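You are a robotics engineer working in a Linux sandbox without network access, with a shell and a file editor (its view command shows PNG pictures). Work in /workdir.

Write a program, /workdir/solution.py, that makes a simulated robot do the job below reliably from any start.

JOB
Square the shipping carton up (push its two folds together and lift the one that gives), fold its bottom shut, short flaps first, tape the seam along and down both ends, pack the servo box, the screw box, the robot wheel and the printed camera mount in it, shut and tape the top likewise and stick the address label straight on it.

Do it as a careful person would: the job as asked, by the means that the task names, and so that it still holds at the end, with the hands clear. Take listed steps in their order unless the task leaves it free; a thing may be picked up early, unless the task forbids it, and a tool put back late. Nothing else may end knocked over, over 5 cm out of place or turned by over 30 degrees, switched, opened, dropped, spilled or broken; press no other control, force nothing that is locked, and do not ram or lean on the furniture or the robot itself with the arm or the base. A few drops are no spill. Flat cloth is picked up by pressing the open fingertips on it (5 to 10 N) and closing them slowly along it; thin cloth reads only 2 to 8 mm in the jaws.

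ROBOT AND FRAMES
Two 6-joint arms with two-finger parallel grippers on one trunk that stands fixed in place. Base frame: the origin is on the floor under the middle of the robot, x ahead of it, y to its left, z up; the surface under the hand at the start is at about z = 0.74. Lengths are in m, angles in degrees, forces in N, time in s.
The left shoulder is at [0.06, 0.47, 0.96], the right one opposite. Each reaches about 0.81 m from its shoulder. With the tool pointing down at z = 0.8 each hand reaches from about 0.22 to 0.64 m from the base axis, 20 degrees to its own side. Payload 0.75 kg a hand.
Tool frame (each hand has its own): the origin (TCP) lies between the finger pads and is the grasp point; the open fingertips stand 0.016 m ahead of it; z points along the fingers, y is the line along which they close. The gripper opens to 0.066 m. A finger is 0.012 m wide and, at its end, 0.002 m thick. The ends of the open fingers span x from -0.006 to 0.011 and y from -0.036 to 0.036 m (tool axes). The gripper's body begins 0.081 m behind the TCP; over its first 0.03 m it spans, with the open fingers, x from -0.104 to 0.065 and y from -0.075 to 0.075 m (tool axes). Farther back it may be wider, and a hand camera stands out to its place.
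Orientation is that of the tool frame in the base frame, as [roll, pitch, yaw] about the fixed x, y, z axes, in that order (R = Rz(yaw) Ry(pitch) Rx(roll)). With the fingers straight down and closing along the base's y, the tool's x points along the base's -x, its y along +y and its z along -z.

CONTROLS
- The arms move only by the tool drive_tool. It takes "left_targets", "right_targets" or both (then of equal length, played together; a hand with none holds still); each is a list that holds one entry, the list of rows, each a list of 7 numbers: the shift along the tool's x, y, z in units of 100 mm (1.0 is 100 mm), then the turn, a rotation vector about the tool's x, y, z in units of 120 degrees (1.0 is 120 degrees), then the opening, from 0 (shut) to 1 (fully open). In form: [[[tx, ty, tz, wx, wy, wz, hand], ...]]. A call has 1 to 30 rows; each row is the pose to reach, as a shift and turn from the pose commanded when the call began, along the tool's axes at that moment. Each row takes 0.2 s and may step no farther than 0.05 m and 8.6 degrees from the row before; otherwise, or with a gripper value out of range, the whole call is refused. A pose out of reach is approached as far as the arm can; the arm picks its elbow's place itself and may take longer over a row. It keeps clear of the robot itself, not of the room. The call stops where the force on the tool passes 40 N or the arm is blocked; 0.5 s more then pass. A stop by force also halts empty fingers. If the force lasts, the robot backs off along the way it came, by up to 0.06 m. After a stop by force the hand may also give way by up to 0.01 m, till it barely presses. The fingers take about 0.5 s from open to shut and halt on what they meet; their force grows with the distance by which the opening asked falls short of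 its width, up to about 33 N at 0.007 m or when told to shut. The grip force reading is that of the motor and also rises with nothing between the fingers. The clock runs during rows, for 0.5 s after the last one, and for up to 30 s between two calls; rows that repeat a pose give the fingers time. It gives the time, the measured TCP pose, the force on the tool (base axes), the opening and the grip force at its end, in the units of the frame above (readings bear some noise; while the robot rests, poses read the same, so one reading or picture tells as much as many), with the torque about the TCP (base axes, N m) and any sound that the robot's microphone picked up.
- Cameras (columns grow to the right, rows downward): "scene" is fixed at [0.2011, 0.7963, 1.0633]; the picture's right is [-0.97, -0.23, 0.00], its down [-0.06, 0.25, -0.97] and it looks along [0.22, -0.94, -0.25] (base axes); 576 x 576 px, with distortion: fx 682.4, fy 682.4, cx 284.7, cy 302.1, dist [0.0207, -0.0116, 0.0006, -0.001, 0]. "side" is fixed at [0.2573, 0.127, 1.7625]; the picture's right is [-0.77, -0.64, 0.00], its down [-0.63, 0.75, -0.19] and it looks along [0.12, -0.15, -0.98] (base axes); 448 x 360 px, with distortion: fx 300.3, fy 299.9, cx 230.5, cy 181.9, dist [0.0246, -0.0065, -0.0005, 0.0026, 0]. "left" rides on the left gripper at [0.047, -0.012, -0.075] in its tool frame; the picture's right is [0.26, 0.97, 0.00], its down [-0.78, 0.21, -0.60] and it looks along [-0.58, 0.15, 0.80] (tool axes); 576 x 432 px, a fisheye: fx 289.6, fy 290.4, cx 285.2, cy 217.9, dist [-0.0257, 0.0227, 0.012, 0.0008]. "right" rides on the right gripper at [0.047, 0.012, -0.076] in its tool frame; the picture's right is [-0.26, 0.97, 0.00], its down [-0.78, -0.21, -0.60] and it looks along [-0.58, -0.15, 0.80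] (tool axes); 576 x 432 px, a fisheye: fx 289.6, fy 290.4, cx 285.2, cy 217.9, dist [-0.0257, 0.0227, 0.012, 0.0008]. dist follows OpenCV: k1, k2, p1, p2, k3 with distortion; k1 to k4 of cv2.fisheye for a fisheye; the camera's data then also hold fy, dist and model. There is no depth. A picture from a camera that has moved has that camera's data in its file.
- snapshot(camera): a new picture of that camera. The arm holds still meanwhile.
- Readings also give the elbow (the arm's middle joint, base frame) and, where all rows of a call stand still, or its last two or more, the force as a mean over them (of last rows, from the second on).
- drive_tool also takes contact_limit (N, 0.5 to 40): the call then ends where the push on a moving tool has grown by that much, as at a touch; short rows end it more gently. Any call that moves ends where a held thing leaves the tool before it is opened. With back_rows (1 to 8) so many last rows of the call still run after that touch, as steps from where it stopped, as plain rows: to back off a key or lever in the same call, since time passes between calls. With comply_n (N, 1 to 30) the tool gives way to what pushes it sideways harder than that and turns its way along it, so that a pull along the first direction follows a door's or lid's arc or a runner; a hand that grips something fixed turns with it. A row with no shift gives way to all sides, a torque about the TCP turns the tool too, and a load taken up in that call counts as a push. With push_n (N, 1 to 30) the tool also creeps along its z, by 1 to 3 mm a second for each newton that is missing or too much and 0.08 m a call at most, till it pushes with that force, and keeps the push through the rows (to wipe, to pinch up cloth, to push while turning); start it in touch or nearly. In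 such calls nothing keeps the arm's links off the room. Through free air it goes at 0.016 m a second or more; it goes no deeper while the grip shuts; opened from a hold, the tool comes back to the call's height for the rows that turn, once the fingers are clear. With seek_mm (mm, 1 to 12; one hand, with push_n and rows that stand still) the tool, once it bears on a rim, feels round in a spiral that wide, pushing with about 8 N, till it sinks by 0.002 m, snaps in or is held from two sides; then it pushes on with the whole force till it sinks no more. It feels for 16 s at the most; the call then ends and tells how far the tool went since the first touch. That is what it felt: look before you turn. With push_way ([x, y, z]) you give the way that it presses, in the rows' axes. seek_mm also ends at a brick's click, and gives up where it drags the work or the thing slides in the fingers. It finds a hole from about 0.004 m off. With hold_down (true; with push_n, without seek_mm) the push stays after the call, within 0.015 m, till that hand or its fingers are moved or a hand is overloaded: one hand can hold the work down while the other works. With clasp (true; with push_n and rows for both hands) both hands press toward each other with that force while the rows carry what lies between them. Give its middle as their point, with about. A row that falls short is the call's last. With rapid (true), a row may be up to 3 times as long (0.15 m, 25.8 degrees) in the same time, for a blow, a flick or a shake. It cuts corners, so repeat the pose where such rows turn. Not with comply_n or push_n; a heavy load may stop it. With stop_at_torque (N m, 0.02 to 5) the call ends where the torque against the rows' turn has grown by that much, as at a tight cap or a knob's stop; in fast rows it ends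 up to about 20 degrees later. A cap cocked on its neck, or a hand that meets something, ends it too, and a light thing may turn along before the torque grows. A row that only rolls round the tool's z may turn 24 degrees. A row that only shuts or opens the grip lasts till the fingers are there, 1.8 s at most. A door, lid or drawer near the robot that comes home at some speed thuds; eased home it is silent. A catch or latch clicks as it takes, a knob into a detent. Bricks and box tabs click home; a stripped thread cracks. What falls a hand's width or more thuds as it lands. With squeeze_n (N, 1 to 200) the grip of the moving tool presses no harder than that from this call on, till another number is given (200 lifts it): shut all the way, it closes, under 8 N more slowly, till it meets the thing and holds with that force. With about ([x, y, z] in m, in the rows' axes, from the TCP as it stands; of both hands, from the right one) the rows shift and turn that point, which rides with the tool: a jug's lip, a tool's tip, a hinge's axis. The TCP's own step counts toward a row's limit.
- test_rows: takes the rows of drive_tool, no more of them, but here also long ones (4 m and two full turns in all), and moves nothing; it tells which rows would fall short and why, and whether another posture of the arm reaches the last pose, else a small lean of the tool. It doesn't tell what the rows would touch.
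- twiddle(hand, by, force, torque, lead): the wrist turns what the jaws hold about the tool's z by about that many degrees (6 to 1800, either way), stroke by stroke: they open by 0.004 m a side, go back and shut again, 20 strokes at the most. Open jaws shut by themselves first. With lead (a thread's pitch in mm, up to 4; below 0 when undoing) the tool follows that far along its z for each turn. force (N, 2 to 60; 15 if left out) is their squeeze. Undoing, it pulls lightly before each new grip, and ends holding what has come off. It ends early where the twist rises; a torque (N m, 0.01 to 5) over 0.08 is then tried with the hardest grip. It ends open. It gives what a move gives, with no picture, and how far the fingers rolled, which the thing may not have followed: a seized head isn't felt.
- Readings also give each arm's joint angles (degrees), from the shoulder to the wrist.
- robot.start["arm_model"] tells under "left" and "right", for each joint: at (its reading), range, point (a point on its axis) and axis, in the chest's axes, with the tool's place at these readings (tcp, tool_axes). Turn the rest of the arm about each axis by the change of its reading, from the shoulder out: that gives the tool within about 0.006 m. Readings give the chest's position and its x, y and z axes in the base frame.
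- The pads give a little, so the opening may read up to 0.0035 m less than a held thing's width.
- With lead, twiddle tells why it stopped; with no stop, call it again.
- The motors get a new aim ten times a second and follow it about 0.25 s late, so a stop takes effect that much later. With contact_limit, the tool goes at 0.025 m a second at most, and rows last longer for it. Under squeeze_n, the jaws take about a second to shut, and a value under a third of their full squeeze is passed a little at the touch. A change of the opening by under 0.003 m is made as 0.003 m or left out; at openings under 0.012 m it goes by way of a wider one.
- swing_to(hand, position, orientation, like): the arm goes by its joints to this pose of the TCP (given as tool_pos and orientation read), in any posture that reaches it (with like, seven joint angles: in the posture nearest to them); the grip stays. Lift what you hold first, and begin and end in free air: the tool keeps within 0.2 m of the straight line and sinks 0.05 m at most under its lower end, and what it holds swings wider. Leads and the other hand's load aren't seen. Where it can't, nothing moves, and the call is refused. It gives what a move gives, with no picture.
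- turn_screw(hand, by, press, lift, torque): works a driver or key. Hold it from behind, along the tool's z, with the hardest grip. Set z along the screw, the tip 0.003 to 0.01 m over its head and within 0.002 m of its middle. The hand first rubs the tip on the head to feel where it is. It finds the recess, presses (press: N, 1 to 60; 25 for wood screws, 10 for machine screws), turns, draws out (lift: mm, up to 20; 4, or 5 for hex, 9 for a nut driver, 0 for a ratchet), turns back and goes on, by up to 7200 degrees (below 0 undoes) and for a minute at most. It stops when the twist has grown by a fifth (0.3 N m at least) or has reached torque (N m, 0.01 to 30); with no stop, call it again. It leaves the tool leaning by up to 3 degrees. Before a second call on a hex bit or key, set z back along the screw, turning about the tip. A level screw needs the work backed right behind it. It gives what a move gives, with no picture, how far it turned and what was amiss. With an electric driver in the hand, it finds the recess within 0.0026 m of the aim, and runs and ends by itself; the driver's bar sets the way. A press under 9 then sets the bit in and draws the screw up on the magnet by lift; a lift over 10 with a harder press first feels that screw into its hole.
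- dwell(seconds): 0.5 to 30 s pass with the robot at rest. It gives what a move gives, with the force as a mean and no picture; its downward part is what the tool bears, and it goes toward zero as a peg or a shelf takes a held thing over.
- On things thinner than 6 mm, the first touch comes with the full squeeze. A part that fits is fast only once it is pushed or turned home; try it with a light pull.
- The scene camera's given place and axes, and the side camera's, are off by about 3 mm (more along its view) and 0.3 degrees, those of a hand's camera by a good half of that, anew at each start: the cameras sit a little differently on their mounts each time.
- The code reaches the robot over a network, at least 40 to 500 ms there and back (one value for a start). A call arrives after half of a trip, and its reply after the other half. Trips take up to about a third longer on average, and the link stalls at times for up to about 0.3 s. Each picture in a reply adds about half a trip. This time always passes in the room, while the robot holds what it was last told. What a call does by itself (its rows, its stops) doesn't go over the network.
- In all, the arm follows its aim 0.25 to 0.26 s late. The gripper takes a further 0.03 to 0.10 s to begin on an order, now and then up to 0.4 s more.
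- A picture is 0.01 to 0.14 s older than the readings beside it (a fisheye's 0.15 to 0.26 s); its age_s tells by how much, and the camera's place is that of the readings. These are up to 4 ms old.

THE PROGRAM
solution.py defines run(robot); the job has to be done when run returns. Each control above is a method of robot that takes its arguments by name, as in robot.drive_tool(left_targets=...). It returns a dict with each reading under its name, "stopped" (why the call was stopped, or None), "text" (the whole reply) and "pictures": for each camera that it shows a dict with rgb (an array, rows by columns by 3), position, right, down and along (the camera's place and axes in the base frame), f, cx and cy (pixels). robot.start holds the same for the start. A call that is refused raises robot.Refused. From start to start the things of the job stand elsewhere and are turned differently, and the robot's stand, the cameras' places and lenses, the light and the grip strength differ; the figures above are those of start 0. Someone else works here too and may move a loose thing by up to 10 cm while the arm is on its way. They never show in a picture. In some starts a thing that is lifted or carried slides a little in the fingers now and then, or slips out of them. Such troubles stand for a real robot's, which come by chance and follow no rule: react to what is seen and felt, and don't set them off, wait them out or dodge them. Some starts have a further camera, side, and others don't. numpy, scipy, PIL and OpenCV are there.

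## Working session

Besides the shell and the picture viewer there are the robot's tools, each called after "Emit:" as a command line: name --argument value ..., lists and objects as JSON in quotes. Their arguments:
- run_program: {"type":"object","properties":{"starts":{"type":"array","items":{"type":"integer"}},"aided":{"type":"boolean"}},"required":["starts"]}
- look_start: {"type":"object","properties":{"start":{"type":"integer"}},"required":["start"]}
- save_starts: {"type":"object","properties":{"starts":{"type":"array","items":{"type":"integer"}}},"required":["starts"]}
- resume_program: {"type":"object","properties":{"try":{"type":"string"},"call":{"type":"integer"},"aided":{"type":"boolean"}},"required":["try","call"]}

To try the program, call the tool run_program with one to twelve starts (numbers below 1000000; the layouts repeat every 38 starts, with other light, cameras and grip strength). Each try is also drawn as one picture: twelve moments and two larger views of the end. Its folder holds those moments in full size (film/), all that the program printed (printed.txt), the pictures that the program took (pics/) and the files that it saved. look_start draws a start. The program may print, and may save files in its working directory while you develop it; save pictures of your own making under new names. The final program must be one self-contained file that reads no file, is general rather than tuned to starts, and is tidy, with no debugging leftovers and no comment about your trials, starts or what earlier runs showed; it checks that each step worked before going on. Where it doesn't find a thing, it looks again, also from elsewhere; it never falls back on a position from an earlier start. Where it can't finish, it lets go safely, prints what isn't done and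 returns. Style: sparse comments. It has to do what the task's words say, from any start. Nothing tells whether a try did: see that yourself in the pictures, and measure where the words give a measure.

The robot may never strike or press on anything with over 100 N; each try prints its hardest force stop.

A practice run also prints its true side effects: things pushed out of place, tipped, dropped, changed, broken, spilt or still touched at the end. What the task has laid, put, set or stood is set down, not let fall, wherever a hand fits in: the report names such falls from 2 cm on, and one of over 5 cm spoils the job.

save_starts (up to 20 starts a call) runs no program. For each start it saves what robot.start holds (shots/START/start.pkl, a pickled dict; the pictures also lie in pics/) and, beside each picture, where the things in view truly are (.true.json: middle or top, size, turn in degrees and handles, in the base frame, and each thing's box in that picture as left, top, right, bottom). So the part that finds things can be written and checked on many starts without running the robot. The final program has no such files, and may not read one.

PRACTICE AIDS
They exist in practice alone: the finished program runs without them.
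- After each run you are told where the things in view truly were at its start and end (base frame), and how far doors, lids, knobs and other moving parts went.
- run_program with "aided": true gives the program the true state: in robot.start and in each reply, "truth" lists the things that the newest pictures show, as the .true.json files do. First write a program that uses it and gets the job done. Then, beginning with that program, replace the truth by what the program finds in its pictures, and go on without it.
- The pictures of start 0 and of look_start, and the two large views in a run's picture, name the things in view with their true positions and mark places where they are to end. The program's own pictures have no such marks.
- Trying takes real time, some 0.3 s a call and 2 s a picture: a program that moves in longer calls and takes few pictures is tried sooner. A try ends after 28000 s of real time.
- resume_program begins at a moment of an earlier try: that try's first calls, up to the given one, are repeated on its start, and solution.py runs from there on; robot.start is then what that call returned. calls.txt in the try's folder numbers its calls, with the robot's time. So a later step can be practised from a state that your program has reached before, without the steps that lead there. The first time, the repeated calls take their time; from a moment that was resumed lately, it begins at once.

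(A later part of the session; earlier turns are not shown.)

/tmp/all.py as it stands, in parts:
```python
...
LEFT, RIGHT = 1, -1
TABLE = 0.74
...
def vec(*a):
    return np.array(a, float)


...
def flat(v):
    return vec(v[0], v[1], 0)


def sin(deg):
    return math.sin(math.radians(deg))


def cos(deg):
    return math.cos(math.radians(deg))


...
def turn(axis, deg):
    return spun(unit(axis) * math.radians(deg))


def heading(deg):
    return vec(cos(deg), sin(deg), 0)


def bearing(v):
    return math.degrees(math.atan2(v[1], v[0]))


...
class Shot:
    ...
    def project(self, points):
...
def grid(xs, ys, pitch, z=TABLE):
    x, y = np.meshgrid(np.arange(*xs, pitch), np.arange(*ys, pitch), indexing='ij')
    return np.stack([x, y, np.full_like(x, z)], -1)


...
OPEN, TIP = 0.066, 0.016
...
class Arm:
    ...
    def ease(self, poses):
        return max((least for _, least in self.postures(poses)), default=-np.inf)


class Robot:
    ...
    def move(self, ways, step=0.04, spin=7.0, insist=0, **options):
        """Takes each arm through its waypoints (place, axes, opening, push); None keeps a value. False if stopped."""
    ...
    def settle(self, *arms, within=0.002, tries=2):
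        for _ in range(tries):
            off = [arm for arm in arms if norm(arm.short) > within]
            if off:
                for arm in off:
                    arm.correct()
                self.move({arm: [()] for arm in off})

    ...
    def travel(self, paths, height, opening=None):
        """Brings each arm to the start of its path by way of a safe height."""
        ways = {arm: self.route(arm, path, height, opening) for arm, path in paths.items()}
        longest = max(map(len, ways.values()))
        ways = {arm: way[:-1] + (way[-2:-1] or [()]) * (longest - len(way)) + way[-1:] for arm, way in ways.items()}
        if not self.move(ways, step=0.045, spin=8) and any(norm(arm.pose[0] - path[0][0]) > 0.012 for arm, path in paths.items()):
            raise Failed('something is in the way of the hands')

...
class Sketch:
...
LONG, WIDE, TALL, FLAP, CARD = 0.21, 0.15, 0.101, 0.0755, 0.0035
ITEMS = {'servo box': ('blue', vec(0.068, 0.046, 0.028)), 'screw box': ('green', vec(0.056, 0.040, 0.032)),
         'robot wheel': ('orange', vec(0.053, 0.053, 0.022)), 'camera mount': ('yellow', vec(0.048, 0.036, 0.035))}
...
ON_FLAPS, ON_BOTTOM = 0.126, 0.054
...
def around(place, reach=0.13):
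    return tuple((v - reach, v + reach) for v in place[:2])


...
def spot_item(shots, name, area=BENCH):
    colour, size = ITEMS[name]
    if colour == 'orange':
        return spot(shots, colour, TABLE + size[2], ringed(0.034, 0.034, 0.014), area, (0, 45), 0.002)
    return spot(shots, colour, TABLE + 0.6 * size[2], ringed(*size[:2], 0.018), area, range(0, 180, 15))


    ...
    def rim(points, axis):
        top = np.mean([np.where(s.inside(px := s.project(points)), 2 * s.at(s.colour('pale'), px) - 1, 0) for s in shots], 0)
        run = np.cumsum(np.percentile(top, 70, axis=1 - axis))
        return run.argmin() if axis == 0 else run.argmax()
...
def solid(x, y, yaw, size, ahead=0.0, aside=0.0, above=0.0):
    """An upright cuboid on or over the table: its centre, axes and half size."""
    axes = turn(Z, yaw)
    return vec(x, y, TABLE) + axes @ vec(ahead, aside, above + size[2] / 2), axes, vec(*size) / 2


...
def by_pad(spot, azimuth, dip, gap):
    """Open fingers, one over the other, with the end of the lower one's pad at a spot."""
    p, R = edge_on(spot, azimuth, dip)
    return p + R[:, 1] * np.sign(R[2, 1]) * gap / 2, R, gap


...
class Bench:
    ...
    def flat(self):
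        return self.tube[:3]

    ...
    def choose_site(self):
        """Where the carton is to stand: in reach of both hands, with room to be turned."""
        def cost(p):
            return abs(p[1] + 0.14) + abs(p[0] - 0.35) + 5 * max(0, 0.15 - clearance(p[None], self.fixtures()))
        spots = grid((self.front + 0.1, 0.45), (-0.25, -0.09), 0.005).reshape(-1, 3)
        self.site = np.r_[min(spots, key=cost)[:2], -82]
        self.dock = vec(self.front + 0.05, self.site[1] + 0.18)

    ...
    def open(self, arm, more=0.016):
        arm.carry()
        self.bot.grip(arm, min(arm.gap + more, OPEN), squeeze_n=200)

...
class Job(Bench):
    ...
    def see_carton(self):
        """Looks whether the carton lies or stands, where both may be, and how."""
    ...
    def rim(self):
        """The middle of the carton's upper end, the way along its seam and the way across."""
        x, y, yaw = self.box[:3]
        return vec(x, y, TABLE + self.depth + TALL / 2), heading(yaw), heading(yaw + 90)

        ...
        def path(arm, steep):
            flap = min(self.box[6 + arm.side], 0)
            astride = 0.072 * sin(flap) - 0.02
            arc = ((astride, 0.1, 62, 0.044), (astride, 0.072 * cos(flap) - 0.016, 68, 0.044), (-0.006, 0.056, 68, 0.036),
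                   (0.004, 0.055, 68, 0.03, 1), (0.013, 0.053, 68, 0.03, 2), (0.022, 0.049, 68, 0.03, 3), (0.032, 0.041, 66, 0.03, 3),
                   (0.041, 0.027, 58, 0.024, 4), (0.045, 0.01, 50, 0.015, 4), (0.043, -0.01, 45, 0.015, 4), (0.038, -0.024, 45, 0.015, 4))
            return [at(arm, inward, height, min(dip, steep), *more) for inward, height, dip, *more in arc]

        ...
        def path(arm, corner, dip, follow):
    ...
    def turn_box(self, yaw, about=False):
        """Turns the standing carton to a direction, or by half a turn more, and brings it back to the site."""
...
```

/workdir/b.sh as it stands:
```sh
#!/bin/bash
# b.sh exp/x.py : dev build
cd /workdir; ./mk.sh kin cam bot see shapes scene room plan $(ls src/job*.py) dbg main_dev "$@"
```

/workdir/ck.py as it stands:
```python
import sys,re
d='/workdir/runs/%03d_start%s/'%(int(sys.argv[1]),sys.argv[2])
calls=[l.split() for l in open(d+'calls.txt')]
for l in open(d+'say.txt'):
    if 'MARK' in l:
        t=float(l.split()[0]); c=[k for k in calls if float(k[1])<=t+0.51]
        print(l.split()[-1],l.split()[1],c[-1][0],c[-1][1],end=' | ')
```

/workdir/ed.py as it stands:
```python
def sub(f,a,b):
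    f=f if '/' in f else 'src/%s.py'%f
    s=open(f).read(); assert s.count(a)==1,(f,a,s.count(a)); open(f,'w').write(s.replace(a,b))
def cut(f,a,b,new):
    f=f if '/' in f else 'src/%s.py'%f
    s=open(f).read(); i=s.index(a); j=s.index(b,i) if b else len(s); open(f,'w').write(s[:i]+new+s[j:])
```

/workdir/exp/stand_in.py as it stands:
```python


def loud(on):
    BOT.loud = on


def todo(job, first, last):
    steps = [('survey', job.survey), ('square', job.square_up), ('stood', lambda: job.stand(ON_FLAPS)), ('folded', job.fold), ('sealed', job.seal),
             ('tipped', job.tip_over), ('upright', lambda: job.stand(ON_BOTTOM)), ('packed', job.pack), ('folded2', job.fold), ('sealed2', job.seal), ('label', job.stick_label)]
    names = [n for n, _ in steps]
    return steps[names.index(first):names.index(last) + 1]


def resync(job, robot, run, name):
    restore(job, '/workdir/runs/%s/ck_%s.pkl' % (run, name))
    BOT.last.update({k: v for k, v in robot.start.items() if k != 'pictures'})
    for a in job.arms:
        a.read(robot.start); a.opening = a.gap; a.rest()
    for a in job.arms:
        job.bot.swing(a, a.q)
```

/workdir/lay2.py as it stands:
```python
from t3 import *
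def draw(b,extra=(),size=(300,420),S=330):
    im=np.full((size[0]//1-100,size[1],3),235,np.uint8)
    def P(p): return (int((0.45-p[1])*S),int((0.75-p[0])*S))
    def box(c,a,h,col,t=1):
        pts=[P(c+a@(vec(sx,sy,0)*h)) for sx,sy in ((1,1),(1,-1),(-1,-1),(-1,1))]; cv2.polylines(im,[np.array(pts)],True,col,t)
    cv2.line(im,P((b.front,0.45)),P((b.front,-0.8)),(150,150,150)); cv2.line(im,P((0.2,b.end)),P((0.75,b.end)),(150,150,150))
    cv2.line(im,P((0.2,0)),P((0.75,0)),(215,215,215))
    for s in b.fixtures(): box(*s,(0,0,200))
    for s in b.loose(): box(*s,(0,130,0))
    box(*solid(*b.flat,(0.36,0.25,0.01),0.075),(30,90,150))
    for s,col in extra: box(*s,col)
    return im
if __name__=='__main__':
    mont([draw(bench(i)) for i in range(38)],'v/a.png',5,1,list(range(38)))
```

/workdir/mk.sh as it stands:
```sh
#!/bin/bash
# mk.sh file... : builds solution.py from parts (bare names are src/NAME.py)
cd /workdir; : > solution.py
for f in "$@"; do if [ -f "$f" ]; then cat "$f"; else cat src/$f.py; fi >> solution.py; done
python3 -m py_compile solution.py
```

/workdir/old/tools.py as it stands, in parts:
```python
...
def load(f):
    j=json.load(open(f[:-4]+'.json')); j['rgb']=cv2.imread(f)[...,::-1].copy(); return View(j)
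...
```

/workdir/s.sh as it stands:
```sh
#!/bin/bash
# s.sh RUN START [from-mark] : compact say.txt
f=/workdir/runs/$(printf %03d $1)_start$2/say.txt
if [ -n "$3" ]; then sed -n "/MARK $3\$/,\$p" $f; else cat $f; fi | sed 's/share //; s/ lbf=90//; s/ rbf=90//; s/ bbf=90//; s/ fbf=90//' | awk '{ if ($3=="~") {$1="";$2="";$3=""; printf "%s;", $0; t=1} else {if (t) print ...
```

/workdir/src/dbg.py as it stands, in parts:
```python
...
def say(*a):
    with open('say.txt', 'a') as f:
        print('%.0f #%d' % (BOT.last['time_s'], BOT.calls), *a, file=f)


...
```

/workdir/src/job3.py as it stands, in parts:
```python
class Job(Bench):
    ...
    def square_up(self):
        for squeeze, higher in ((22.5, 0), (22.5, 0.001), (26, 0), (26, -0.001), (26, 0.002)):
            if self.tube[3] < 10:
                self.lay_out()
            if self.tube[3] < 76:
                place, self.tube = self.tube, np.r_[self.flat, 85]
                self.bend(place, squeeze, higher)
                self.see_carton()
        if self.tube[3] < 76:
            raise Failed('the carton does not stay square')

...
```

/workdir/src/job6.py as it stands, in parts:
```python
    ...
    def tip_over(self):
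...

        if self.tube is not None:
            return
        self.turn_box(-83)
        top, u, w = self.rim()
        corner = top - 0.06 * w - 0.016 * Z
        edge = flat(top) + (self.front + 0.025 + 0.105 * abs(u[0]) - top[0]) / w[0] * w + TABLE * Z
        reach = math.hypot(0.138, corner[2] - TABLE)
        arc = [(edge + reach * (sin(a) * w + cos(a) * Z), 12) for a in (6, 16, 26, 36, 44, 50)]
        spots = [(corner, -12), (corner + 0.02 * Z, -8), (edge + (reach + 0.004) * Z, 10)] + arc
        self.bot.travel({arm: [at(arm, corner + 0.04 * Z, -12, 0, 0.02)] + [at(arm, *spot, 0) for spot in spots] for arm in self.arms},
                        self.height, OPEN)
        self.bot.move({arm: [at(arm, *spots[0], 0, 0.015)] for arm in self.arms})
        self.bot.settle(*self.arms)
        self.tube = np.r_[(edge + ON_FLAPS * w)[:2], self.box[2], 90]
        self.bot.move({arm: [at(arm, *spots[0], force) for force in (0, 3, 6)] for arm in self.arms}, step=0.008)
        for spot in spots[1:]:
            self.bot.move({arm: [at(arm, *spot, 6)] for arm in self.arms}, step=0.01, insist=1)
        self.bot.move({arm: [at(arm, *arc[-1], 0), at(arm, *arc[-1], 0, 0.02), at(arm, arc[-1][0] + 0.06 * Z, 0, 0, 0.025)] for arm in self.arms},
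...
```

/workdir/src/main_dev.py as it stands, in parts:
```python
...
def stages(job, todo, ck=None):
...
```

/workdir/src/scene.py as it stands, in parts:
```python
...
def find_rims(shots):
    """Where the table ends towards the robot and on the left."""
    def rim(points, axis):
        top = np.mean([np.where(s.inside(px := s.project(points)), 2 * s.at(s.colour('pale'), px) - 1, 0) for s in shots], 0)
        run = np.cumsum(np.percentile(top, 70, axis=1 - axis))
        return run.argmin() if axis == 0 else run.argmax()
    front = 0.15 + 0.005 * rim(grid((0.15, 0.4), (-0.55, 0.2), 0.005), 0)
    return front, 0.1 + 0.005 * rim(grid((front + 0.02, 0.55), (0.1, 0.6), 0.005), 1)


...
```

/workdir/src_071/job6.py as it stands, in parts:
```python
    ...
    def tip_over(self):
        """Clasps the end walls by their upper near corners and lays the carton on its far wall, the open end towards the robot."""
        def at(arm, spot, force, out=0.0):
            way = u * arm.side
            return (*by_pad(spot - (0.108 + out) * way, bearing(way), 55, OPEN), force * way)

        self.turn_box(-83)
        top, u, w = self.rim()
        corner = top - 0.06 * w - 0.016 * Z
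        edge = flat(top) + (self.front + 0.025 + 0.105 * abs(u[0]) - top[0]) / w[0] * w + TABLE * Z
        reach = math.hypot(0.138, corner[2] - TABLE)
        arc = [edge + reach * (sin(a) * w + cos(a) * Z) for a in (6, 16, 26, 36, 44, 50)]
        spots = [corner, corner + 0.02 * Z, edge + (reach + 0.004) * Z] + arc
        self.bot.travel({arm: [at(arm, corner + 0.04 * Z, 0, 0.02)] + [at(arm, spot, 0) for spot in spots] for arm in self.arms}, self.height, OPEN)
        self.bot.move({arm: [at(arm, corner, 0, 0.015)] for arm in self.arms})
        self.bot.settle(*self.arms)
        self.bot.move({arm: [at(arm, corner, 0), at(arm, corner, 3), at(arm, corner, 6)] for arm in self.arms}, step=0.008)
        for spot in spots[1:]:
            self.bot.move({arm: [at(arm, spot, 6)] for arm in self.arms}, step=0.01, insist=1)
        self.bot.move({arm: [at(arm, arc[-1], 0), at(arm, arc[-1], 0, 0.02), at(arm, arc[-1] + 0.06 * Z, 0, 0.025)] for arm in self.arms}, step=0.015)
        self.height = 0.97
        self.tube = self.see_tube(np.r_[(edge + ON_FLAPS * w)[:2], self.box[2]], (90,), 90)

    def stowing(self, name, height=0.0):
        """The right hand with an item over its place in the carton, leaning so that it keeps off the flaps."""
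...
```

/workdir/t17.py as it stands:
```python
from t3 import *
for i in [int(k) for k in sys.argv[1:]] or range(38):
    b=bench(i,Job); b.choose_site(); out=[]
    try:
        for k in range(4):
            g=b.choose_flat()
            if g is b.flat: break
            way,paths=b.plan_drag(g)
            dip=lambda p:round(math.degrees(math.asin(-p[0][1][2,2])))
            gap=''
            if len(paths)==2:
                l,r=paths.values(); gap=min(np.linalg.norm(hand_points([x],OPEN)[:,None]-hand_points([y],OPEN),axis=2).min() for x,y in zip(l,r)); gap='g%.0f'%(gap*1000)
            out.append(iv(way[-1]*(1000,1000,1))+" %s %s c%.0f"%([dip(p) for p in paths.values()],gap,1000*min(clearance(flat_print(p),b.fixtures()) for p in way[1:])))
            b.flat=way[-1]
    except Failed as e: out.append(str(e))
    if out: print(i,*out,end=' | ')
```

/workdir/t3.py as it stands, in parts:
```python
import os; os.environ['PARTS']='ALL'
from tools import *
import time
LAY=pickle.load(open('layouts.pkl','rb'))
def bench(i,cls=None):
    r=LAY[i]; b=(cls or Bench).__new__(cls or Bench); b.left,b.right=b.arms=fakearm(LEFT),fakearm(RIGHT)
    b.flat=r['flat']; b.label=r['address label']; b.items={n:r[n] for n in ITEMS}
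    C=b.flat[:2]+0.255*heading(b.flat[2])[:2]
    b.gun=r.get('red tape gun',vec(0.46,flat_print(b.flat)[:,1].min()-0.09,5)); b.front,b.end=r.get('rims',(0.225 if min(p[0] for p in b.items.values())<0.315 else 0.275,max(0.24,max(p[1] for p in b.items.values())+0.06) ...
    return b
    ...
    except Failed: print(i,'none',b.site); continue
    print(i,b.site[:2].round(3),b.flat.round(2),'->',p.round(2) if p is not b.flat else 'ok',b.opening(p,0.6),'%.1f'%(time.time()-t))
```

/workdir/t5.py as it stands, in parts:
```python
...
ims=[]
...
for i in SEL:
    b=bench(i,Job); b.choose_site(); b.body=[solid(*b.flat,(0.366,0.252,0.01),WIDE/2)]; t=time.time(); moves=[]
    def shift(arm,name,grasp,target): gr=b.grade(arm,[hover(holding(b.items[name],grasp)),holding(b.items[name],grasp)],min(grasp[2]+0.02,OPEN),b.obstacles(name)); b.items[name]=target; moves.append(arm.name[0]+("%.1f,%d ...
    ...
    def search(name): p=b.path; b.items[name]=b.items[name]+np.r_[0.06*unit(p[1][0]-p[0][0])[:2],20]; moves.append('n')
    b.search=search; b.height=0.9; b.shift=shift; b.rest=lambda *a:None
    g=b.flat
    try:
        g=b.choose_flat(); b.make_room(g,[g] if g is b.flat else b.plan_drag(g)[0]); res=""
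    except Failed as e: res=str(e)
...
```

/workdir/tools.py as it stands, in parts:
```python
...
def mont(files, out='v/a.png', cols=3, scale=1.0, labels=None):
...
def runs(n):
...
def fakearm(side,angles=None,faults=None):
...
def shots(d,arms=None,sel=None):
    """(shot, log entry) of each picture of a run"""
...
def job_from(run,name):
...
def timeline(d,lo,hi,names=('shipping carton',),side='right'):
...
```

```bash
cd /workdir && python3 - <<'E'
from ed import *
sub('./t3.py',"b.flat=r['flat'];","b.tube=np.r_[r['flat'],0]; b.box=None;")
sub('./t3.py',"p is not b.flat","(p!=b.flat).any()")
sub('./t17.py',"g is b.flat","(g==b.flat).all()")
sub('./t17.py',"b.flat=way[-1]","b.tube=np.r_[way[-1],0]")
sub('./t5.py',"b.body=[solid(*b.flat,(0.366,0.252,0.01),WIDE/2)]; ","")
sub('./t5.py',"b.height=0.9; ","")
sub('./t5.py',"g is b.flat","(g==b.flat).all()")
E
(time python3 t17.py) 2>&1 | tail -5; python3 - <<'E'
import sys; sys.path.insert(0,'/workdir')
from t3 import *
for i in (24,37): b=bench(i,Job); b.choose_site(); print(i,b.flat,b.label,b.gun,b.front,b.end,b.site,{k:v.round(2) for k,v in b.items.items()})
E
```

```text
0 375,-105,-90 [78, 88] g129 c0 | 2 375,-210,-112 [88]  c0 375,-210,-85 [88]  c0 375,-210,-80 [88]  c9 | 3 420,-75,-100 [78, 88] g135 c2 | 4 420,-15,-95 [88, 88] g105 c18 | 6 435,-90,-90 [88, 88] g112 c71 | 7 405,-90,-70 [70, 88] g136 c2 | 8 444,-184,-123 [88]  c18 390,-135,-95 [62, 88] g171 c22 | 9 390,-135,-95 [78, 88] g134 c24 | 10 360,-180,-90 [88]  c21 | 12 390,-150,-85 [78, 88] g137 c28 | 13 405,-135,-101 [88]  c42 390,-135,-95 [78, 88] g118 c39 | 14 375,-75,-95 [88, 88] g99 c4 | 16 360,-150,-95 [78, 88] g132 c24 | 17 375,-195,-68 [88]  c38 | 18 388,-197,-106 [88]  c15 388,-197,-90 [88]  c26 365,-233,-90 [88]  c14 365,-233,-85 [88]  c15 | 20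 375,-180,-85 [62, 88] g178 c55 | 21 375,-180,-91 [88]  c26 375,-180,-85 [70, 88] g142 c42 | 22 405,-135,-90 [62, 88] g177 c27 | 24 there is no room to open the carton | 26 435,-75,-95 [70, 88] g153 c30 | 27 360,-150,-95 [78, 88] g132 c26 | 28 420,-150,-81 [88]  c36 405,-150,-80 [70, 88] g139 c38 | 29 405,-90,-90 [62, 88] g174 c29 | 30 375,-180,-90 [88]  c12 375,-180,-85 [70, 88] g141 c10 | 33 390,-135,-95 [78, 88] g132 c35 | 34 375,-75,-85 [88, 88] g117 c29 | 36 375,-180,-90 [88]  c12 375,-180,-85 [70, 88] g141 c10 | 37 359,-72,-5 [88]  c11 360,-30,-85 [78, 78] g99 c0 | 
real	0m36.014s
user	0m34.662s
sys	0m0.055s
24 [  0.431   -0.2216 -92.    ] [ 0.446 -0.032 14.   ] [  0.4836  -0.6538 -13.7327] 0.22 0.23500000000000001 [  0.35  -0.23 -82.  ] {'servo box': array([ 0.33, -0.04, 38.  ]), 'screw box': array([  0.33,   0.07, -88.  ]), 'robot wheel': array([  0.44,   0.12, 111.  ]), 'camera mount': array([   0.37,    0.19, -122.  ])}
37 [ 0.357 -0.115 -5.   ] [ 0.552  0.118 17.   ] [ 0.4386 -0.3723  9.7696] 0.235 0.385 [  0.35  -0.14 -82.  ] {'servo box': array([  0.38,   0.26, -72.  ]), 'screw box': array([   0.45,    0.08, -142.  ]), 'robot wheel': array([  0.32,   0.14, 136.  ]), 'camera mount': array([  0.49,   0.27, -96.  ])}
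```

```bash
cd /workdir && python3 ck.py 71 56; cat > exp/r2.py <<'E'


def run(robot):
    job = Job(robot)
    resync(job, robot, '071_start56', 'sealed')
    stages(job, todo(job, 'tipped', 'label'))
E
./b.sh exp/stand_in.py exp/r2.py; python3 - <<'E'
import sys; sys.path.insert(0,'/workdir')
from t3 import *
for front in (0.22,0.275):
  for sy in (-0.09,-0.14,-0.2,-0.23):
    out=[]
    top=vec(max(0.35,front+0.1),sy,TABLE+ON_FLAPS+TALL/2); u,w=heading(-83),heading(7)
    def at(arm, spot, tilt, force, out=0.0):
            way = u * arm.side
            spot = spot - (0.108 + out) * way
            p, R, gap = by_pad(spot, bearing(way), 55, OPEN)
            return spot + turn(u, -tilt) @ (p - spot), turn(u, -tilt) @ R, gap, force * way
    corner = top - 0.06 * w - 0.016 * Z
    edge = flat(top) + (front + 0.025 + 0.105 * abs(u[0]) - top[0]) / w[0] * w + TABLE * Z
    reach = math.hypot(0.138, corner[2] - TABLE)
    for k in (0,1):
        arc = [(edge + reach * (sin(a) * w + cos(a) * Z), 12*k) for a in (6, 16, 26, 36, 44, 50)]
        spots = [(corner, -12*k), (corner + 0.02 * Z, -8*k), (edge + (reach + 0.004) * Z, 10*k)] + arc
        out.append([round(fakearm(s).ease([at(fakearm(s),*sp,0) for sp in spots]),0) for s in (LEFT,RIGHT)])
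    print(front,sy,out)
E
```

```text
survey #14 14 19.5 | square #98 97 186.4 | stood #110 109 207.4 | folded #164 164 308.2 | sealed #341 340 556.5 | tipped #373 372 608.2 | upright #386 386 630.5 | 0.22 -0.09 [[np.float64(28.0), np.float64(39.0)], [np.float64(20.0), np.float64(30.0)]]
0.22 -0.14 [[np.float64(32.0), np.float64(34.0)], [np.float64(25.0), np.float64(26.0)]]
0.22 -0.2 [[np.float64(20.0), np.float64(30.0)], [np.float64(11.0), np.float64(22.0)]]
0.22 -0.23 [[np.float64(9.0), np.float64(29.0)], [-inf, np.float64(21.0)]]
0.275 -0.09 [[np.float64(31.0), np.float64(40.0)], [np.float64(21.0), np.float64(32.0)]]
0.275 -0.14 [[np.float64(24.0), np.float64(39.0)], [np.float64(15.0), np.float64(30.0)]]
0.275 -0.2 [[-inf, np.float64(35.0)], [-inf, np.float64(27.0)]]
0.275 -0.23 [[-inf, np.float64(34.0)], [-inf, np.float64(26.0)]]
```

```bash
cd /workdir && python3 - <<'E'
import sys; sys.path.insert(0,'/workdir')
from t3 import *
S={}
for i in range(38):
    b=bench(i,Job); b.choose_site(); S.setdefault((round(b.front,3),*b.site[:2].round(3).tolist()),[]).append(i)
for (front,sx,sy),ids in sorted(S.items(),key=lambda k:k[0][2])[:6]:
    out=[]
    top=vec(sx,sy,TABLE+ON_FLAPS+TALL/2); u,w=heading(-83),heading(7)
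    def at(arm, spot, tilt, force, out=0.0):
            way = u * arm.side
            spot = spot - (0.108 + out) * way
            p, R, gap = by_pad(spot, bearing(way), 55, OPEN)
            return spot + turn(u, -tilt) @ (p - spot), turn(u, -tilt) @ R, gap, force * way
    corner = top - 0.06 * w - 0.016 * Z
    edge = flat(top) + (front + 0.025 + 0.105 * abs(u[0]) - top[0]) / w[0] * w + TABLE * Z
    reach = math.hypot(0.138, corner[2] - TABLE)
    for k in (0,-10,10):
        arc = [(edge + reach * (sin(a) * w + cos(a) * Z), t+k) for a,t in ((6,12), (16,12), (26,8), (36,4), (44,0), (50,0))]
        spots = [(corner, -12+k), (corner + 0.02 * Z, -8+k), (edge + (reach + 0.004) * Z, 10+k)] + arc
        out.append([float(round(fakearm(s).ease([at(fakearm(s),*sp,0) for sp in spots]),0)) for s in (LEFT,RIGHT)])
    print(front,sx,sy,ids,out)
E
```

```text
0.22 0.35 -0.23 [24] [[9.0, 21.0], [16.0, 14.0], [-inf, 28.0]]
0.225 0.35 -0.155 [18] [[27.0, 25.0], [24.0, 18.0], [24.0, 31.0]]
0.23 0.35 -0.14 [0, 5] [[25.0, 26.0], [22.0, 20.0], [26.0, 33.0]]
0.275 0.375 -0.14 [1, 2, 6, 8, 11, 13, 15, 17, 20, 21, 22, 25, 26, 28, 29, 31, 34] [[24.0, 30.0], [22.0, 24.0], [17.0, 37.0]]
0.22 0.35 -0.14 [3] [[25.0, 26.0], [22.0, 20.0], [27.0, 33.0]]
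0.225 0.35 -0.14 [4, 7, 10, 14, 16, 19, 23, 27, 30, 32, 33, 35, 36] [[25.0, 26.0], [22.0, 20.0], [27.0, 33.0]]
```

```bash
cd /workdir && python3 - <<'E'
from ed import *
sub('job6',"""        arc = [(edge + reach * (sin(a) * w + cos(a) * Z), 12) for a in (6, 16, 26, 36, 44, 50)]
        spots = [(corner, -12), (corner + 0.02 * Z, -8), (edge + (reach + 0.004) * Z, 10)] + arc
        self.bot.travel({arm: [at(arm, corner + 0.04 * Z, -12, 0, 0.02)]""","""        arc = [(edge + reach * (sin(a) * w + cos(a) * Z), tilt) for a, tilt in ((6, 10), (16, 10), (26, 6), (36, 2), (44, -2), (50, -4))]
        spots = [(corner, -14), (corner + 0.02 * Z, -10), (edge + (reach + 0.004) * Z, 8)] + arc
        self.bot.travel({arm: [at(arm, corner + 0.04 * Z, -14, 0, 0.02)]""")
E
./b.sh exp/stand_in.py exp/r2.py
```

```text
(no output)
```

Emit:
resume_program --try "071_start56" --call 340 --aided true

```text
start 56: the program ran to its end; ended at 890 s after 201 calls; force stops 0; side effects: none; picture: runs/072_start56/film.png
truly, at the start (base frame, m): shipping carton middle [0.443, -0.197, 0.742], turned -106.0 degrees; servo box middle [0.29, -0.017, 0.754], turned -115.0 degrees; shipping carton inside top [0.4, -0.185, 0.818], turned -106.0 degrees; screw box middle [0.319, 0.239, 0.756], turned -59.0 degrees; robot wheel middle [0.446, 0.189, 0.751], turned 167.0 degrees; printed camera mount middle [0.279, 0.163, 0.757], turned -17.0 degrees; address label middle [0.445, 0.044, 0.815], turned -94.0 degrees; label feeder middle [0.471, 0.042, 0.777], turned -94.0 degrees; shipping carton back bottom flap middle [0.317, -0.317, 0.751], turned to 0.0 degrees (shut 90.0, open 0.0); shipping carton front bottom flap middle [0.357, -0.173, 0.742], turned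 to 0.0 degrees (shut 90.0, open 0.0); shipping carton left bottom flap middle [0.369, -0.145, 0.748], turned to 0.0 degrees (shut 90.0, open 0.0); shipping carton back wall middle [0.402, -0.341, 0.751], turned to 178.0 degrees (shut 90.0, open 0.0); shipping carton right bottom flap middle [0.312, -0.347, 0.744], turned to -0.0 degrees (shut 90.0, open 0.0); shipping carton left wall middle [0.451, -0.168, 0.748], turned to 2.0 degrees (shut 90.0, open 0.0); shipping carton right wall middle [0.394, -0.37, 0.744], turned to 2.0 degrees (shut 90.0, open 0.0); shipping carton back top flap middle [0.488, -0.365, 0.751], turned to 0.0 degrees (shut 90.0, open 0.0)
truly, at the end (base frame, m): shipping carton middle [0.496, -0.144, 0.866], turned 101.0 degrees; servo box middle [0.346, 0.085, 0.754], turned -179.0 degrees; shipping carton inside top [0.421, -0.159, 0.911], turned 101.0 degrees; screw box middle [0.319, 0.239, 0.756], turned -59.0 degrees; robot wheel middle [0.446, 0.189, 0.751], turned 167.0 degrees; printed camera mount middle [0.279, 0.163, 0.757], turned -17.0 degrees; address label middle [0.445, 0.044, 0.815], turned -94.0 degrees; shipping carton right bottom flap middle [0.406, -0.089, 0.913], turned to 89.8 degrees (shut 90.0, open 0.0); shipping carton back bottom flap middle [0.382, -0.16, 0.917], turned to 90.1 degrees (shut 90.0, open 0.0); shipping carton right wall middle [0.4, -0.051, 0.866], turned to 87.8 degrees (shut 90.0, open 0.0); shipping carton left bottom flap middle [0.434, -0.223, 0.911], turned to 93.1 degrees (shut 90.0, open 0.0); shipping carton back wall middle [0.344, -0.167, 0.866], turned to 92.2 degrees (shut 90.0, open 0.0); shipping carton front bottom flap middle [0.459, -0.151, 0.917], turned to 90.1 degrees (shut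 90.0, open 0.0); shipping carton left wall middle [0.44, -0.261, 0.866], turned to 87.8 degrees (shut 90.0, open 0.0); shipping carton right top flap middle [0.4, -0.051, 0.782], turned to -0.5 degrees (shut 90.0, open 0.0); shipping carton back top flap middle [0.343, -0.168, 0.778], turned to -1.4 degrees (shut 90.0, open 0.0)
truly, parts that move: shipping carton back bottom flap turns from 90 (shut) to 0 (open) degrees: 0 at the start, -10.9 to 90.3 on the way, 90.1 at the end; shipping carton front bottom flap turns from 90 (shut) to 0 (open) degrees: 0 at the start, 0 to 90.4 on the way, 90.1 at the end; shipping carton left bottom flap turns from 90 (shut) to 0 (open) degrees: 0 at the start, 0 to 158.1 on the way, 93.1 at the end; shipping carton back wall turns from 90 (shut) to 0 (open) degrees: 178 at the start, 45 to 178 on the way, 92.2 at the end; shipping carton right bottom flap turns from 90 (shut) to 0 (open) degrees: -0 at the start, -0 to 159.1 on the way, 89.8 at the end; shipping carton left wall turns from 90 (shut) to 0 (open) degrees: 2 at the start, 2 to 135 on the way, 87.8 at the end; shipping carton right wall turns from 90 (shut) to 0 (open) degrees: 2 at the start, 2 to 135 on the way, 87.8 at the end; shipping carton back top flap turns from 90 (shut) to 0 (open) degrees: 0 at the start, -1.5 to 6.3 on the way, -1.4 at the end
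FAILED Failed('the carton did not tip over')
```

```bash
cd /workdir && W=150 ./s.sh 72 56 | head -24; python3 - <<'E'
from tools import *
timeline('runs/072_start56',356,372,side='left')
timeline('runs/072_start56',360,364,side='right')
E
```

```text
578 #355 fit 348,-161,-82,88,85,92,87,96 0.85 (425,-146,866 99) lbf=93 lw=88
607 #372 fit 470,-151,-82,96 0.56 (498,-141,866 102) lbf=93 lw=88
607 #372 fit 421,-159,-79,88,87,94,87,89 0.70 (498,-141,866 102) lbf=93 lw=88
607 #372 FAILED Failed('the carton did not tip over')
607 #372 MARK failed_tipped
652 #401 fit 422,-158,-78,87,85,94,88,90 0.73 (498,-141,866 102) lbf=93 lw=88
673 #413 fit 348,-160,-82,89,85,94,88,93 0.85 (425,-146,866 98) lbf=93 lw=88
702 #430 fit 468,-147,-80,89 0.55 (500,-141,866 101) lbf=93 lw=88
702 #430 fit 422,-159,-80,88,87,94,87,89 0.70 (500,-141,866 101) lbf=93 lw=88
702 #430 FAILED Failed('the carton did not tip over')
748 #459 fit 423,-158,-79,87,85,94,88,90 0.72 (500,-141,866 101) lbf=93 lw=88
769 #471 fit 349,-160,-82,88,85,94,88,95 0.85 (425,-146,866 98) lbf=93 lw=88
796 #486 fit 470,-148,-80,88 0.55 (502,-142,866 102) lbf=93 lw=88
796 #486 fit 424,-160,-79,88,87,93,87,89 0.68 (502,-142,866 102) lbf=93 lw=88
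796 #486 FAILED Failed('the carton did not tip over')
841 #515 fit 426,-159,-78,87,86,93,88,91 0.70 (502,-142,866 102) lbf=93 lw=88
862 #527 fit 350,-160,-83,88,85,93,88,94 0.83 (426,-148,866 97) lbf=93 lw=88
890 #542 fit 464,-150,-80,89 0.52 (496,-144,866 101) lbf=93 lw=88
890 #542 fit 418,-161,-80,88,87,94,87,89 0.70 (496,-144,866 101) lbf=93 lw=88
890 #542 FAILED Failed('the carton did not tip over')
356 266,-63,973 q 71,21,86,-11,37,82 sh 0,2,-2 F 1,-1,3 425,-146,866,99 lbf=93 
357 265,-68,933 q 71,24,89,-11,31,83 sh 1,2,-1 F 0,-2,4 425,-146,866,99 lbf=93 
358 266,-66,929 q 71,24,89,-12,30,84 sh 0,0,2 F 1,-3,3 425,-146,866,99 lbf=93 
359 266,-65,932 q 71,24,89,-11,31,82 sh 0,-1,-1 F 0,-4,-3 425,-146,866,99 lbf=93 
360 268,-80,932 q 71,27,85,-11,33,82 sh 0,-1,-1 F -3,13,0 426,-148,867,100 lbf=93 
361 269,-80,951 q 69,26,82,-3,38,76 sh 2,-1,1 F -1,4,-5 418,-149,866,100 lbf=93 
362 207,-89,985 q 71,24,79,17,47,73 sh 0,-1,2 F 0,2,-6 350,-160,914,99 lbf=93 
363 229,-85,981 q 68,25,78,21,48,69 sh 0,-2,1 F -5,16,-3 365,-157,890,99 lbf=93 
364 264,-81,974 q 64,27,75,23,50,64 sh 1,-1,1 F -7,16,-1 384,-154,856,99 lbf=93 
365 294,-78,967 q 62,29,74,21,49,61 sh 4,1,-5 F -8,15,4 415,-151,849,100 lbf=93 
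366 325,-73,944 q 59,32,73,19,46,58 sh 2,0,-1 F -6,13,0 464,-145,865,99 lbf=93 
367 343,-70,925 q 59,33,74,17,42,56 sh 3,0,-1 F -1,3,7 490,-139,866,100 lbf=93 
368 358,-68,916 q 58,35,74,16,40,54 sh 2,0,-7 F -8,15,11 505,-135,866,100 lbf=93 
369 358,-43,969 q 55,28,74,19,49,54 sh 1,0,-1 F 0,0,-5 498,-141,866,102 lbf=93 
370 287,-38,1114 q 66,36,27,-2,100,2 sh 1,0,0 F -6,15,-9 498,-141,866,102 lbf=93 
371 pic 498,-141,866,102 lbf=93 
372 pic 498,-141,866,102 lbf=93 
360 295,-258,933 q 24,-14,139,49,42,-22 sh -2,-2,-1 F -3,-6,1 426,-148,867,100 lbf=93 
361 296,-258,953 q 23,-14,134,43,49,-14 sh 0,-2,-1 F -1,-2,-5 418,-149,866,100 lbf=93 
362 232,-268,987 q 24,-21,132,38,70,5 sh 0,0,0 F 0,-2,-5 350,-160,914,99 lbf=93 
363 255,-264,982 q 22,-14,128,39,71,3 sh 0,-1,0 F -5,-5,-2 365,-157,890,99 lbf=93 
364 291,-259,976 q 20,-7,122,39,71,1 sh 0,-1,-1 F -5,-6,0 384,-154,856,99 lbf=93 
```

```bash
cd /workdir && python3 - <<'E'
from tools import *
for d in runs(70)+runs(71):
    try: b=job_from(d[14:],'survey')
    except Exception as e:
        arms,own,_,_=pickle.load(open(d+'/ck_survey.pkl','rb')); print(d[-7:],round(own['front'],3),round(own['end'],3),own['site'][:2],end=' | ')
S=[s for s,j in shots('runs/071_start56',sel=range(8))]
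ims=[]
for s in S[:2]+S[6:8]:
    im=s.rgb[...,::-1].copy()
    for x,c in ((0.18,(0,0,255)),(0.225,(0,255,0))):
        P=np.array([(x,y,TABLE) for y in np.linspace(-0.7,0.4,40)]); cv2.polylines(im,[s.project(P).astype(np.int32)],False,c,1)
    ims.append(im)
mont(ims,'v/a.png',2,0.9)
E
```

```text
(no output)
```

View /workdir/v/a.png

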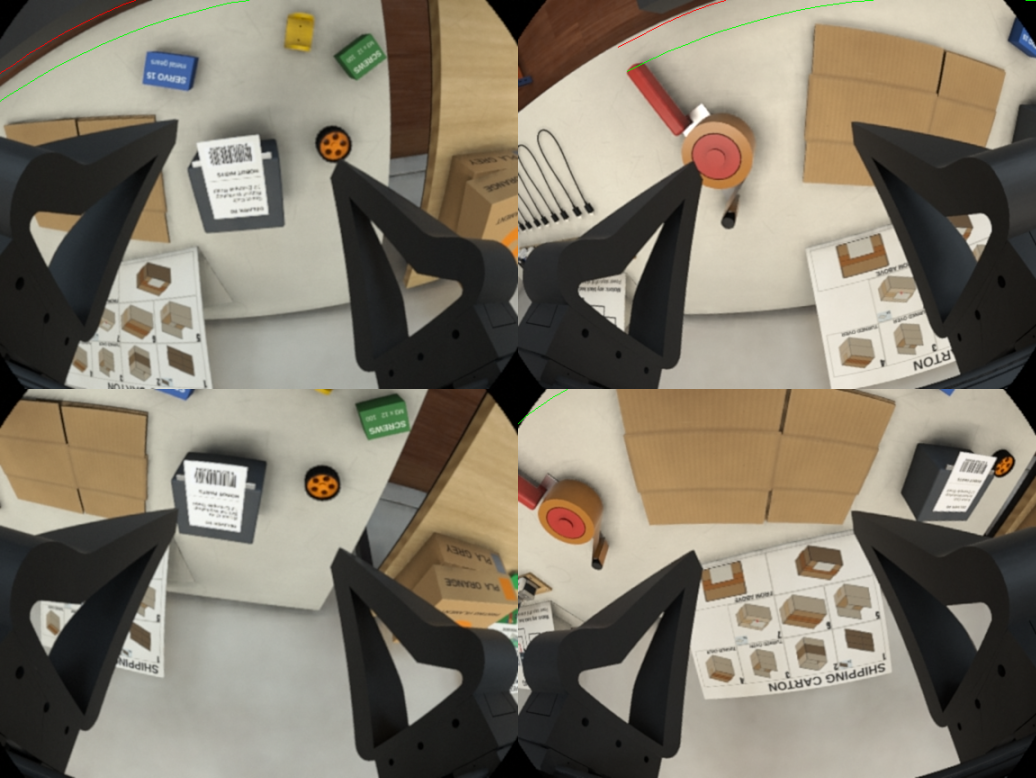

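```bash
cd /workdir && python3 - <<'E'
from ed import *
cut('job6',"        def at(arm, spot, tilt, force, out=0.0):","        self.see_carton()",'''        def at(arm, spot, force, out=0.0):
            way = u * arm.side
            return (*by_pad(spot - (0.108 + out) * way, bearing(way), 55, OPEN), force * way)

        if self.tube is not None:
            return
        self.turn_box(-83)
        top, u, w = self.rim()
        corner = top - 0.06 * w - 0.016 * Z
        edge = flat(top) + (self.front + 0.025 + 0.105 * abs(u[0]) - top[0]) / w[0] * w + TABLE * Z
        reach = math.hypot(0.138, corner[2] - TABLE)
        arc = [edge + reach * (sin(a) * w + cos(a) * Z) for a in (6, 16, 26, 36, 44, 50)]
        spots = [corner, corner + 0.02 * Z, edge + (reach + 0.004) * Z] + arc
        self.bot.travel({arm: [at(arm, corner + 0.04 * Z, 0, 0.02)] + [at(arm, spot, 0) for spot in spots] for arm in self.arms}, self.height, OPEN)
        self.bot.move({arm: [at(arm, corner, 0, 0.015)] for arm in self.arms})
        self.bot.settle(*self.arms)
        self.tube = np.r_[(edge + ON_FLAPS * w)[:2], self.box[2], 90]
        self.bot.move({arm: [at(arm, corner, force) for force in (0, 3, 6)] for arm in self.arms}, step=0.008)
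        for spot in spots[1:]:
            self.bot.move({arm: [at(arm, spot, 6)] for arm in self.arms}, step=0.01, insist=1)
        self.bot.move({arm: [at(arm, arc[-1], 0), at(arm, arc[-1], 0, 0.02), at(arm, arc[-1] + 0.06 * Z, 0, 0.025)] for arm in self.arms}, step=0.015)
''')
sub('scene','''    """Where the table ends towards the robot and on the left."""''','''    """Where the table's usable part ends towards the robot and on the left."""''')
sub('scene',"front = 0.15 + 0.005 * rim(grid((0.15, 0.4), (-0.55, 0.2), 0.005), 0)","front = max(0.15 + 0.005 * rim(grid((0.15, 0.4), (-0.55, 0.2), 0.005), 0), 0.225)")
sub('exp/r2.py',"    stages(","    print(job.front); job.front = max(job.front, 0.225); job.choose_site()\n    stages(")
E
./b.sh exp/stand_in.py exp/r2.py
```

```text
(no output)
```

Emit:
resume_program --try "071_start56" --call 340 --aided true

```text
start 56: the program ran to its end; ended at 1247 s after 411 calls; force stops 0; side effects: none; picture: runs/073_start56/film.png
truly, at the start (base frame, m): shipping carton middle [0.443, -0.197, 0.742], turned -106.0 degrees; servo box middle [0.29, -0.017, 0.754], turned -115.0 degrees; shipping carton inside top [0.4, -0.185, 0.818], turned -106.0 degrees; screw box middle [0.319, 0.239, 0.756], turned -59.0 degrees; robot wheel middle [0.446, 0.189, 0.751], turned 167.0 degrees; printed camera mount middle [0.279, 0.163, 0.757], turned -17.0 degrees; address label middle [0.445, 0.044, 0.815], turned -94.0 degrees; label feeder middle [0.471, 0.042, 0.777], turned -94.0 degrees; shipping carton back bottom flap middle [0.317, -0.317, 0.751], turned to 0.0 degrees (shut 90.0, open 0.0); shipping carton front bottom flap middle [0.357, -0.173, 0.742], turned to 0.0 degrees (shut 90.0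, open 0.0); shipping carton left bottom flap middle [0.369, -0.145, 0.748], turned to 0.0 degrees (shut 90.0, open 0.0); shipping carton back wall middle [0.402, -0.341, 0.751], turned to 178.0 degrees (shut 90.0, open 0.0); shipping carton right bottom flap middle [0.312, -0.347, 0.744], turned to -0.0 degrees (shut 90.0, open 0.0); shipping carton left wall middle [0.451, -0.168, 0.748], turned to 2.0 degrees (shut 90.0, open 0.0); shipping carton right wall middle [0.394, -0.37, 0.744], turned to 2.0 degrees (shut 90.0, open 0.0); shipping carton back top flap middle [0.488, -0.365, 0.751], turned to 0.0 degrees (shut 90.0, open 0.0)
truly, at the end (base frame, m): shipping carton middle [0.421, -0.163, 0.792], turned -102.0 degrees; servo box middle [0.308, -0.161, 0.76], turned -100.0 degrees; screw box middle [0.319, 0.239, 0.756], turned -59.0 degrees; robot wheel middle [0.446, 0.189, 0.751], turned 167.0 degrees; printed camera mount middle [0.279, 0.163, 0.757], turned -17.0 degrees; address label middle [0.311, -0.146, 0.846], turned 168.0 degrees; shipping carton right top flap middle [0.33, -0.217, 0.838], turned to 92.3 degrees (shut 90.0, open 0.0); shipping carton right wall middle [0.323, -0.255, 0.792], turned to 87.6 degrees (shut 90.0, open 0.0); shipping carton back top flap middle [0.306, -0.145, 0.843], turned to 90.3 degrees (shut 90.0, open 0.0); shipping carton front top flap middle [0.383, -0.155, 0.843], turned to 90.2 degrees (shut 90.0, open 0.0); shipping carton right bottom flap middle [0.33, -0.217, 0.745], turned to 89.7 degrees (shut 90.0, open 0.0); shipping carton back wall middle [0.269, -0.138, 0.792], turned to 92.4 degrees (shut 90.0, open 0.0); shipping carton left top flap middle [0.36, -0.083, 0.839], turned to 90.0 degrees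 (shut 90.0, open 0.0); red tape gun middle [0.383, -0.582, 0.769], turned 23.0 degrees; shipping carton back bottom flap middle [0.306, -0.145, 0.742], turned to 90.0 degrees (shut 90.0, open 0.0); shipping carton front bottom flap middle [0.383, -0.155, 0.742], turned to 90.0 degrees (shut 90.0, open 0.0)
truly, parts that move: shipping carton back bottom flap turns from 90 (shut) to 0 (open) degrees: 0 at the start, 0 to 90.3 on the way, 90 at the end; shipping carton front bottom flap turns from 90 (shut) to 0 (open) degrees: 0 at the start, 0 to 90.3 on the way, 90 at the end; shipping carton left bottom flap turns from 90 (shut) to 0 (open) degrees: 0 at the start, 0 to 93.5 on the way, 89.7 at the end; shipping carton back wall turns from 90 (shut) to 0 (open) degrees: 178 at the start, 92.3 to 178 on the way, 92.4 at the end; shipping carton right bottom flap turns from 90 (shut) to 0 (open) degrees: -0 at the start, -0 to 90.3 on the way, 89.7 at the end; shipping carton left wall turns from 90 (shut) to 0 (open) degrees: 2 at the start, 2 to 87.7 on the way, 87.6 at the end; shipping carton right wall turns from 90 (shut) to 0 (open) degrees: 2 at the start, 2 to 87.7 on the way, 87.6 at the end; shipping carton back top flap turns from 90 (shut) to 0 (open) degrees: 0 at the start, -57 to 90.4 on the way, 90.3 at the end
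0.175
```

```bash
cd /workdir && W=150 ./s.sh 73 56 | sed -n '1,26p;/sealed2/,$p'; python3 - <<'E'
from tools import *
d='runs/073_start56'
b=job_from('073_start56','packed'); n=[int(l.split()[1][1:]) for l in open(d+'/say.txt') if 'MARK packed' in l][0]
S=[(s,j) for s,j in shots(d) if n-9<j['n']<=n and j['pic']==['right']]
for s,j in S: print(j['n'],[(k[:5],*[np.round(v,2) for v in spot_item([s],k,around(b.box,0.11))]) for k in ITEMS])
mont([s.file for s,j in S],'v/a.png',4,0.6,[j['n'] for s,j in S])
E
```

```text
578 #355 fit 349,-161,-82,88,85,91,87,95 0.84 (425,-146,866 99) lbf=93 lw=88
604 #370 fit 413,-157,-80,92 0.90 (413,-153,742 100) lbf=92 lw=88
604 #370 fit 364,-155,-81,97,60,102,95,94 0.55 (413,-153,742 100) lbf=92 lw=88
604 #370 tip_over (413,-153,742 100) lbf=92 lw=88
604 #370 MARK tipped
627 #383 fit 402,-152,-82,96 0.49 (281,-171,792 99) lw=88
627 #383 fit 355,-160,-81,92,5,1,-1,2 0.87 (281,-171,792 99) lw=88
627 #383 stand (281,-171,792 99) lw=88
627 #383 MARK upright
652 #397 fit 393,-153,-84,92,-37,0,-25,2 0.90 (316,-160,792 96) btf=-24 ftf=-35 lw=88
652 #397 spread (316,-160,792 96) btf=-24 ftf=-35 lw=88
683 #413 pick l servo True (0, 90) 347,82,0 347,86,795
694 #419 shift l servo True (0, 90) 275,35,60 274,40,754
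699 #422 fit 393,-153,-85,92,-38,0,-25,2 0.84 (316,-160,792 96) btf=-24 ftf=-35 lw=88
721 #436 pick r servo True (0, 90) 276,39,60 273,43,797
738 #445 lower servo box True 0,0,0 393,-153,-85,92,-38,0,-25,2 (317,-160,795 96) btf=-24 lw=88
747 #450 fit 395,-151,-86,93,-37,-1,-25,3 0.84 (318,-157,792 95) btf=-24 ftf=-35 lw=88
747 #450 spread (318,-157,792 95) btf=-24 ftf=-35 lw=88
757 #453 spread (318,-157,792 95) btf=-24 ftf=-35 lw=88
760 #455 spread (318,-157,792 95) btf=-24 ftf=-35 lw=88
766 #457 spread (318,-157,792 95) btf=-24 ftf=-35 lw=88
769 #459 MARK packed
793 #473 fold_short (317,-153,792 95) btf=-24 ftf=-35 ltf=64 lw=88 rtf=64
797 #476 fit 394,-148,-86,93,-36,65,-24,68 0.92 (317,-153,792 95) btf=-24 ftf=-35 ltf=64 lw=88 rtf=64
811 #481 STOP stopped in row 8 (right hand): the held thing left the tool; the commanded pose is now the
812 #482 STOP stopped in row 1 (right hand): the held thing left the tool; the commanded pose is now the
1137 #701 MARK sealed2
1165 #712 STOP stopped in row 4 (left hand): the held thing left the tool; the commanded pose is now the 
1167 #714 take_label -30 label -205,27,33 yaw -90 [0.837, 0.915]
1205 #733 lay_label True label 6,-34,3 yaw 0 [0.844, 0.847]
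1229 #741 smooth_label None label 6,-34,3 yaw 0 [0.844, 0.847]
1232 #744 fit 344,-154,-102,93,87,98,86,95 0.93 (421,-163,792 -102) btf=90 ftf=90 ltf=90 lw=88 rtf=92
1232 #744 MARK label
453 [('servo', array([ 0.43, -0.12, 90.  ]), np.float64(0.62)), ('screw', array([  0.4 ,  -0.11, 105.  ]), np.float64(0.0)), ('robot', array([ 0.47, -0.09, 45.  ]), np.float64(0.0)), ('camer', array([ 0.38, -0.11, 75.  ]), np.float64(0.0))]
455 [('servo', array([ 0.43, -0.12, 90.  ]), np.float64(0.61)), ('screw', array([ 0.36, -0.16, 75.  ]), np.float64(0.0)), ('robot', array([ 0.33, -0.08, 45.  ]), np.float64(0.0)), ('camer', array([ 0.34, -0.15, 75.  ]), np.float64(0.0))]
457 [('servo', array([  0.42,  -0.12, 105.  ]), np.float64(0.48)), ('screw', array([ 0.43, -0.17, 75.  ]), np.float64(0.0)), ('robot', array([ 0.33, -0.18,  0.  ]), np.float64(0.0)), ('camer', array([ 0.39, -0.19, 75.  ]), np.float64(0.0))]
459 [('servo', array([ 0.43, -0.12, 90.  ]), np.float64(0.6)), ('screw', array([ 0.36, -0.16, 15.  ]), np.float64(0.0)), ('robot', array([ 0.31, -0.23,  0.  ]), np.float64(0.0)), ('camer', array([  0.35,  -0.16, 105.  ]), np.float64(0.0))]
```

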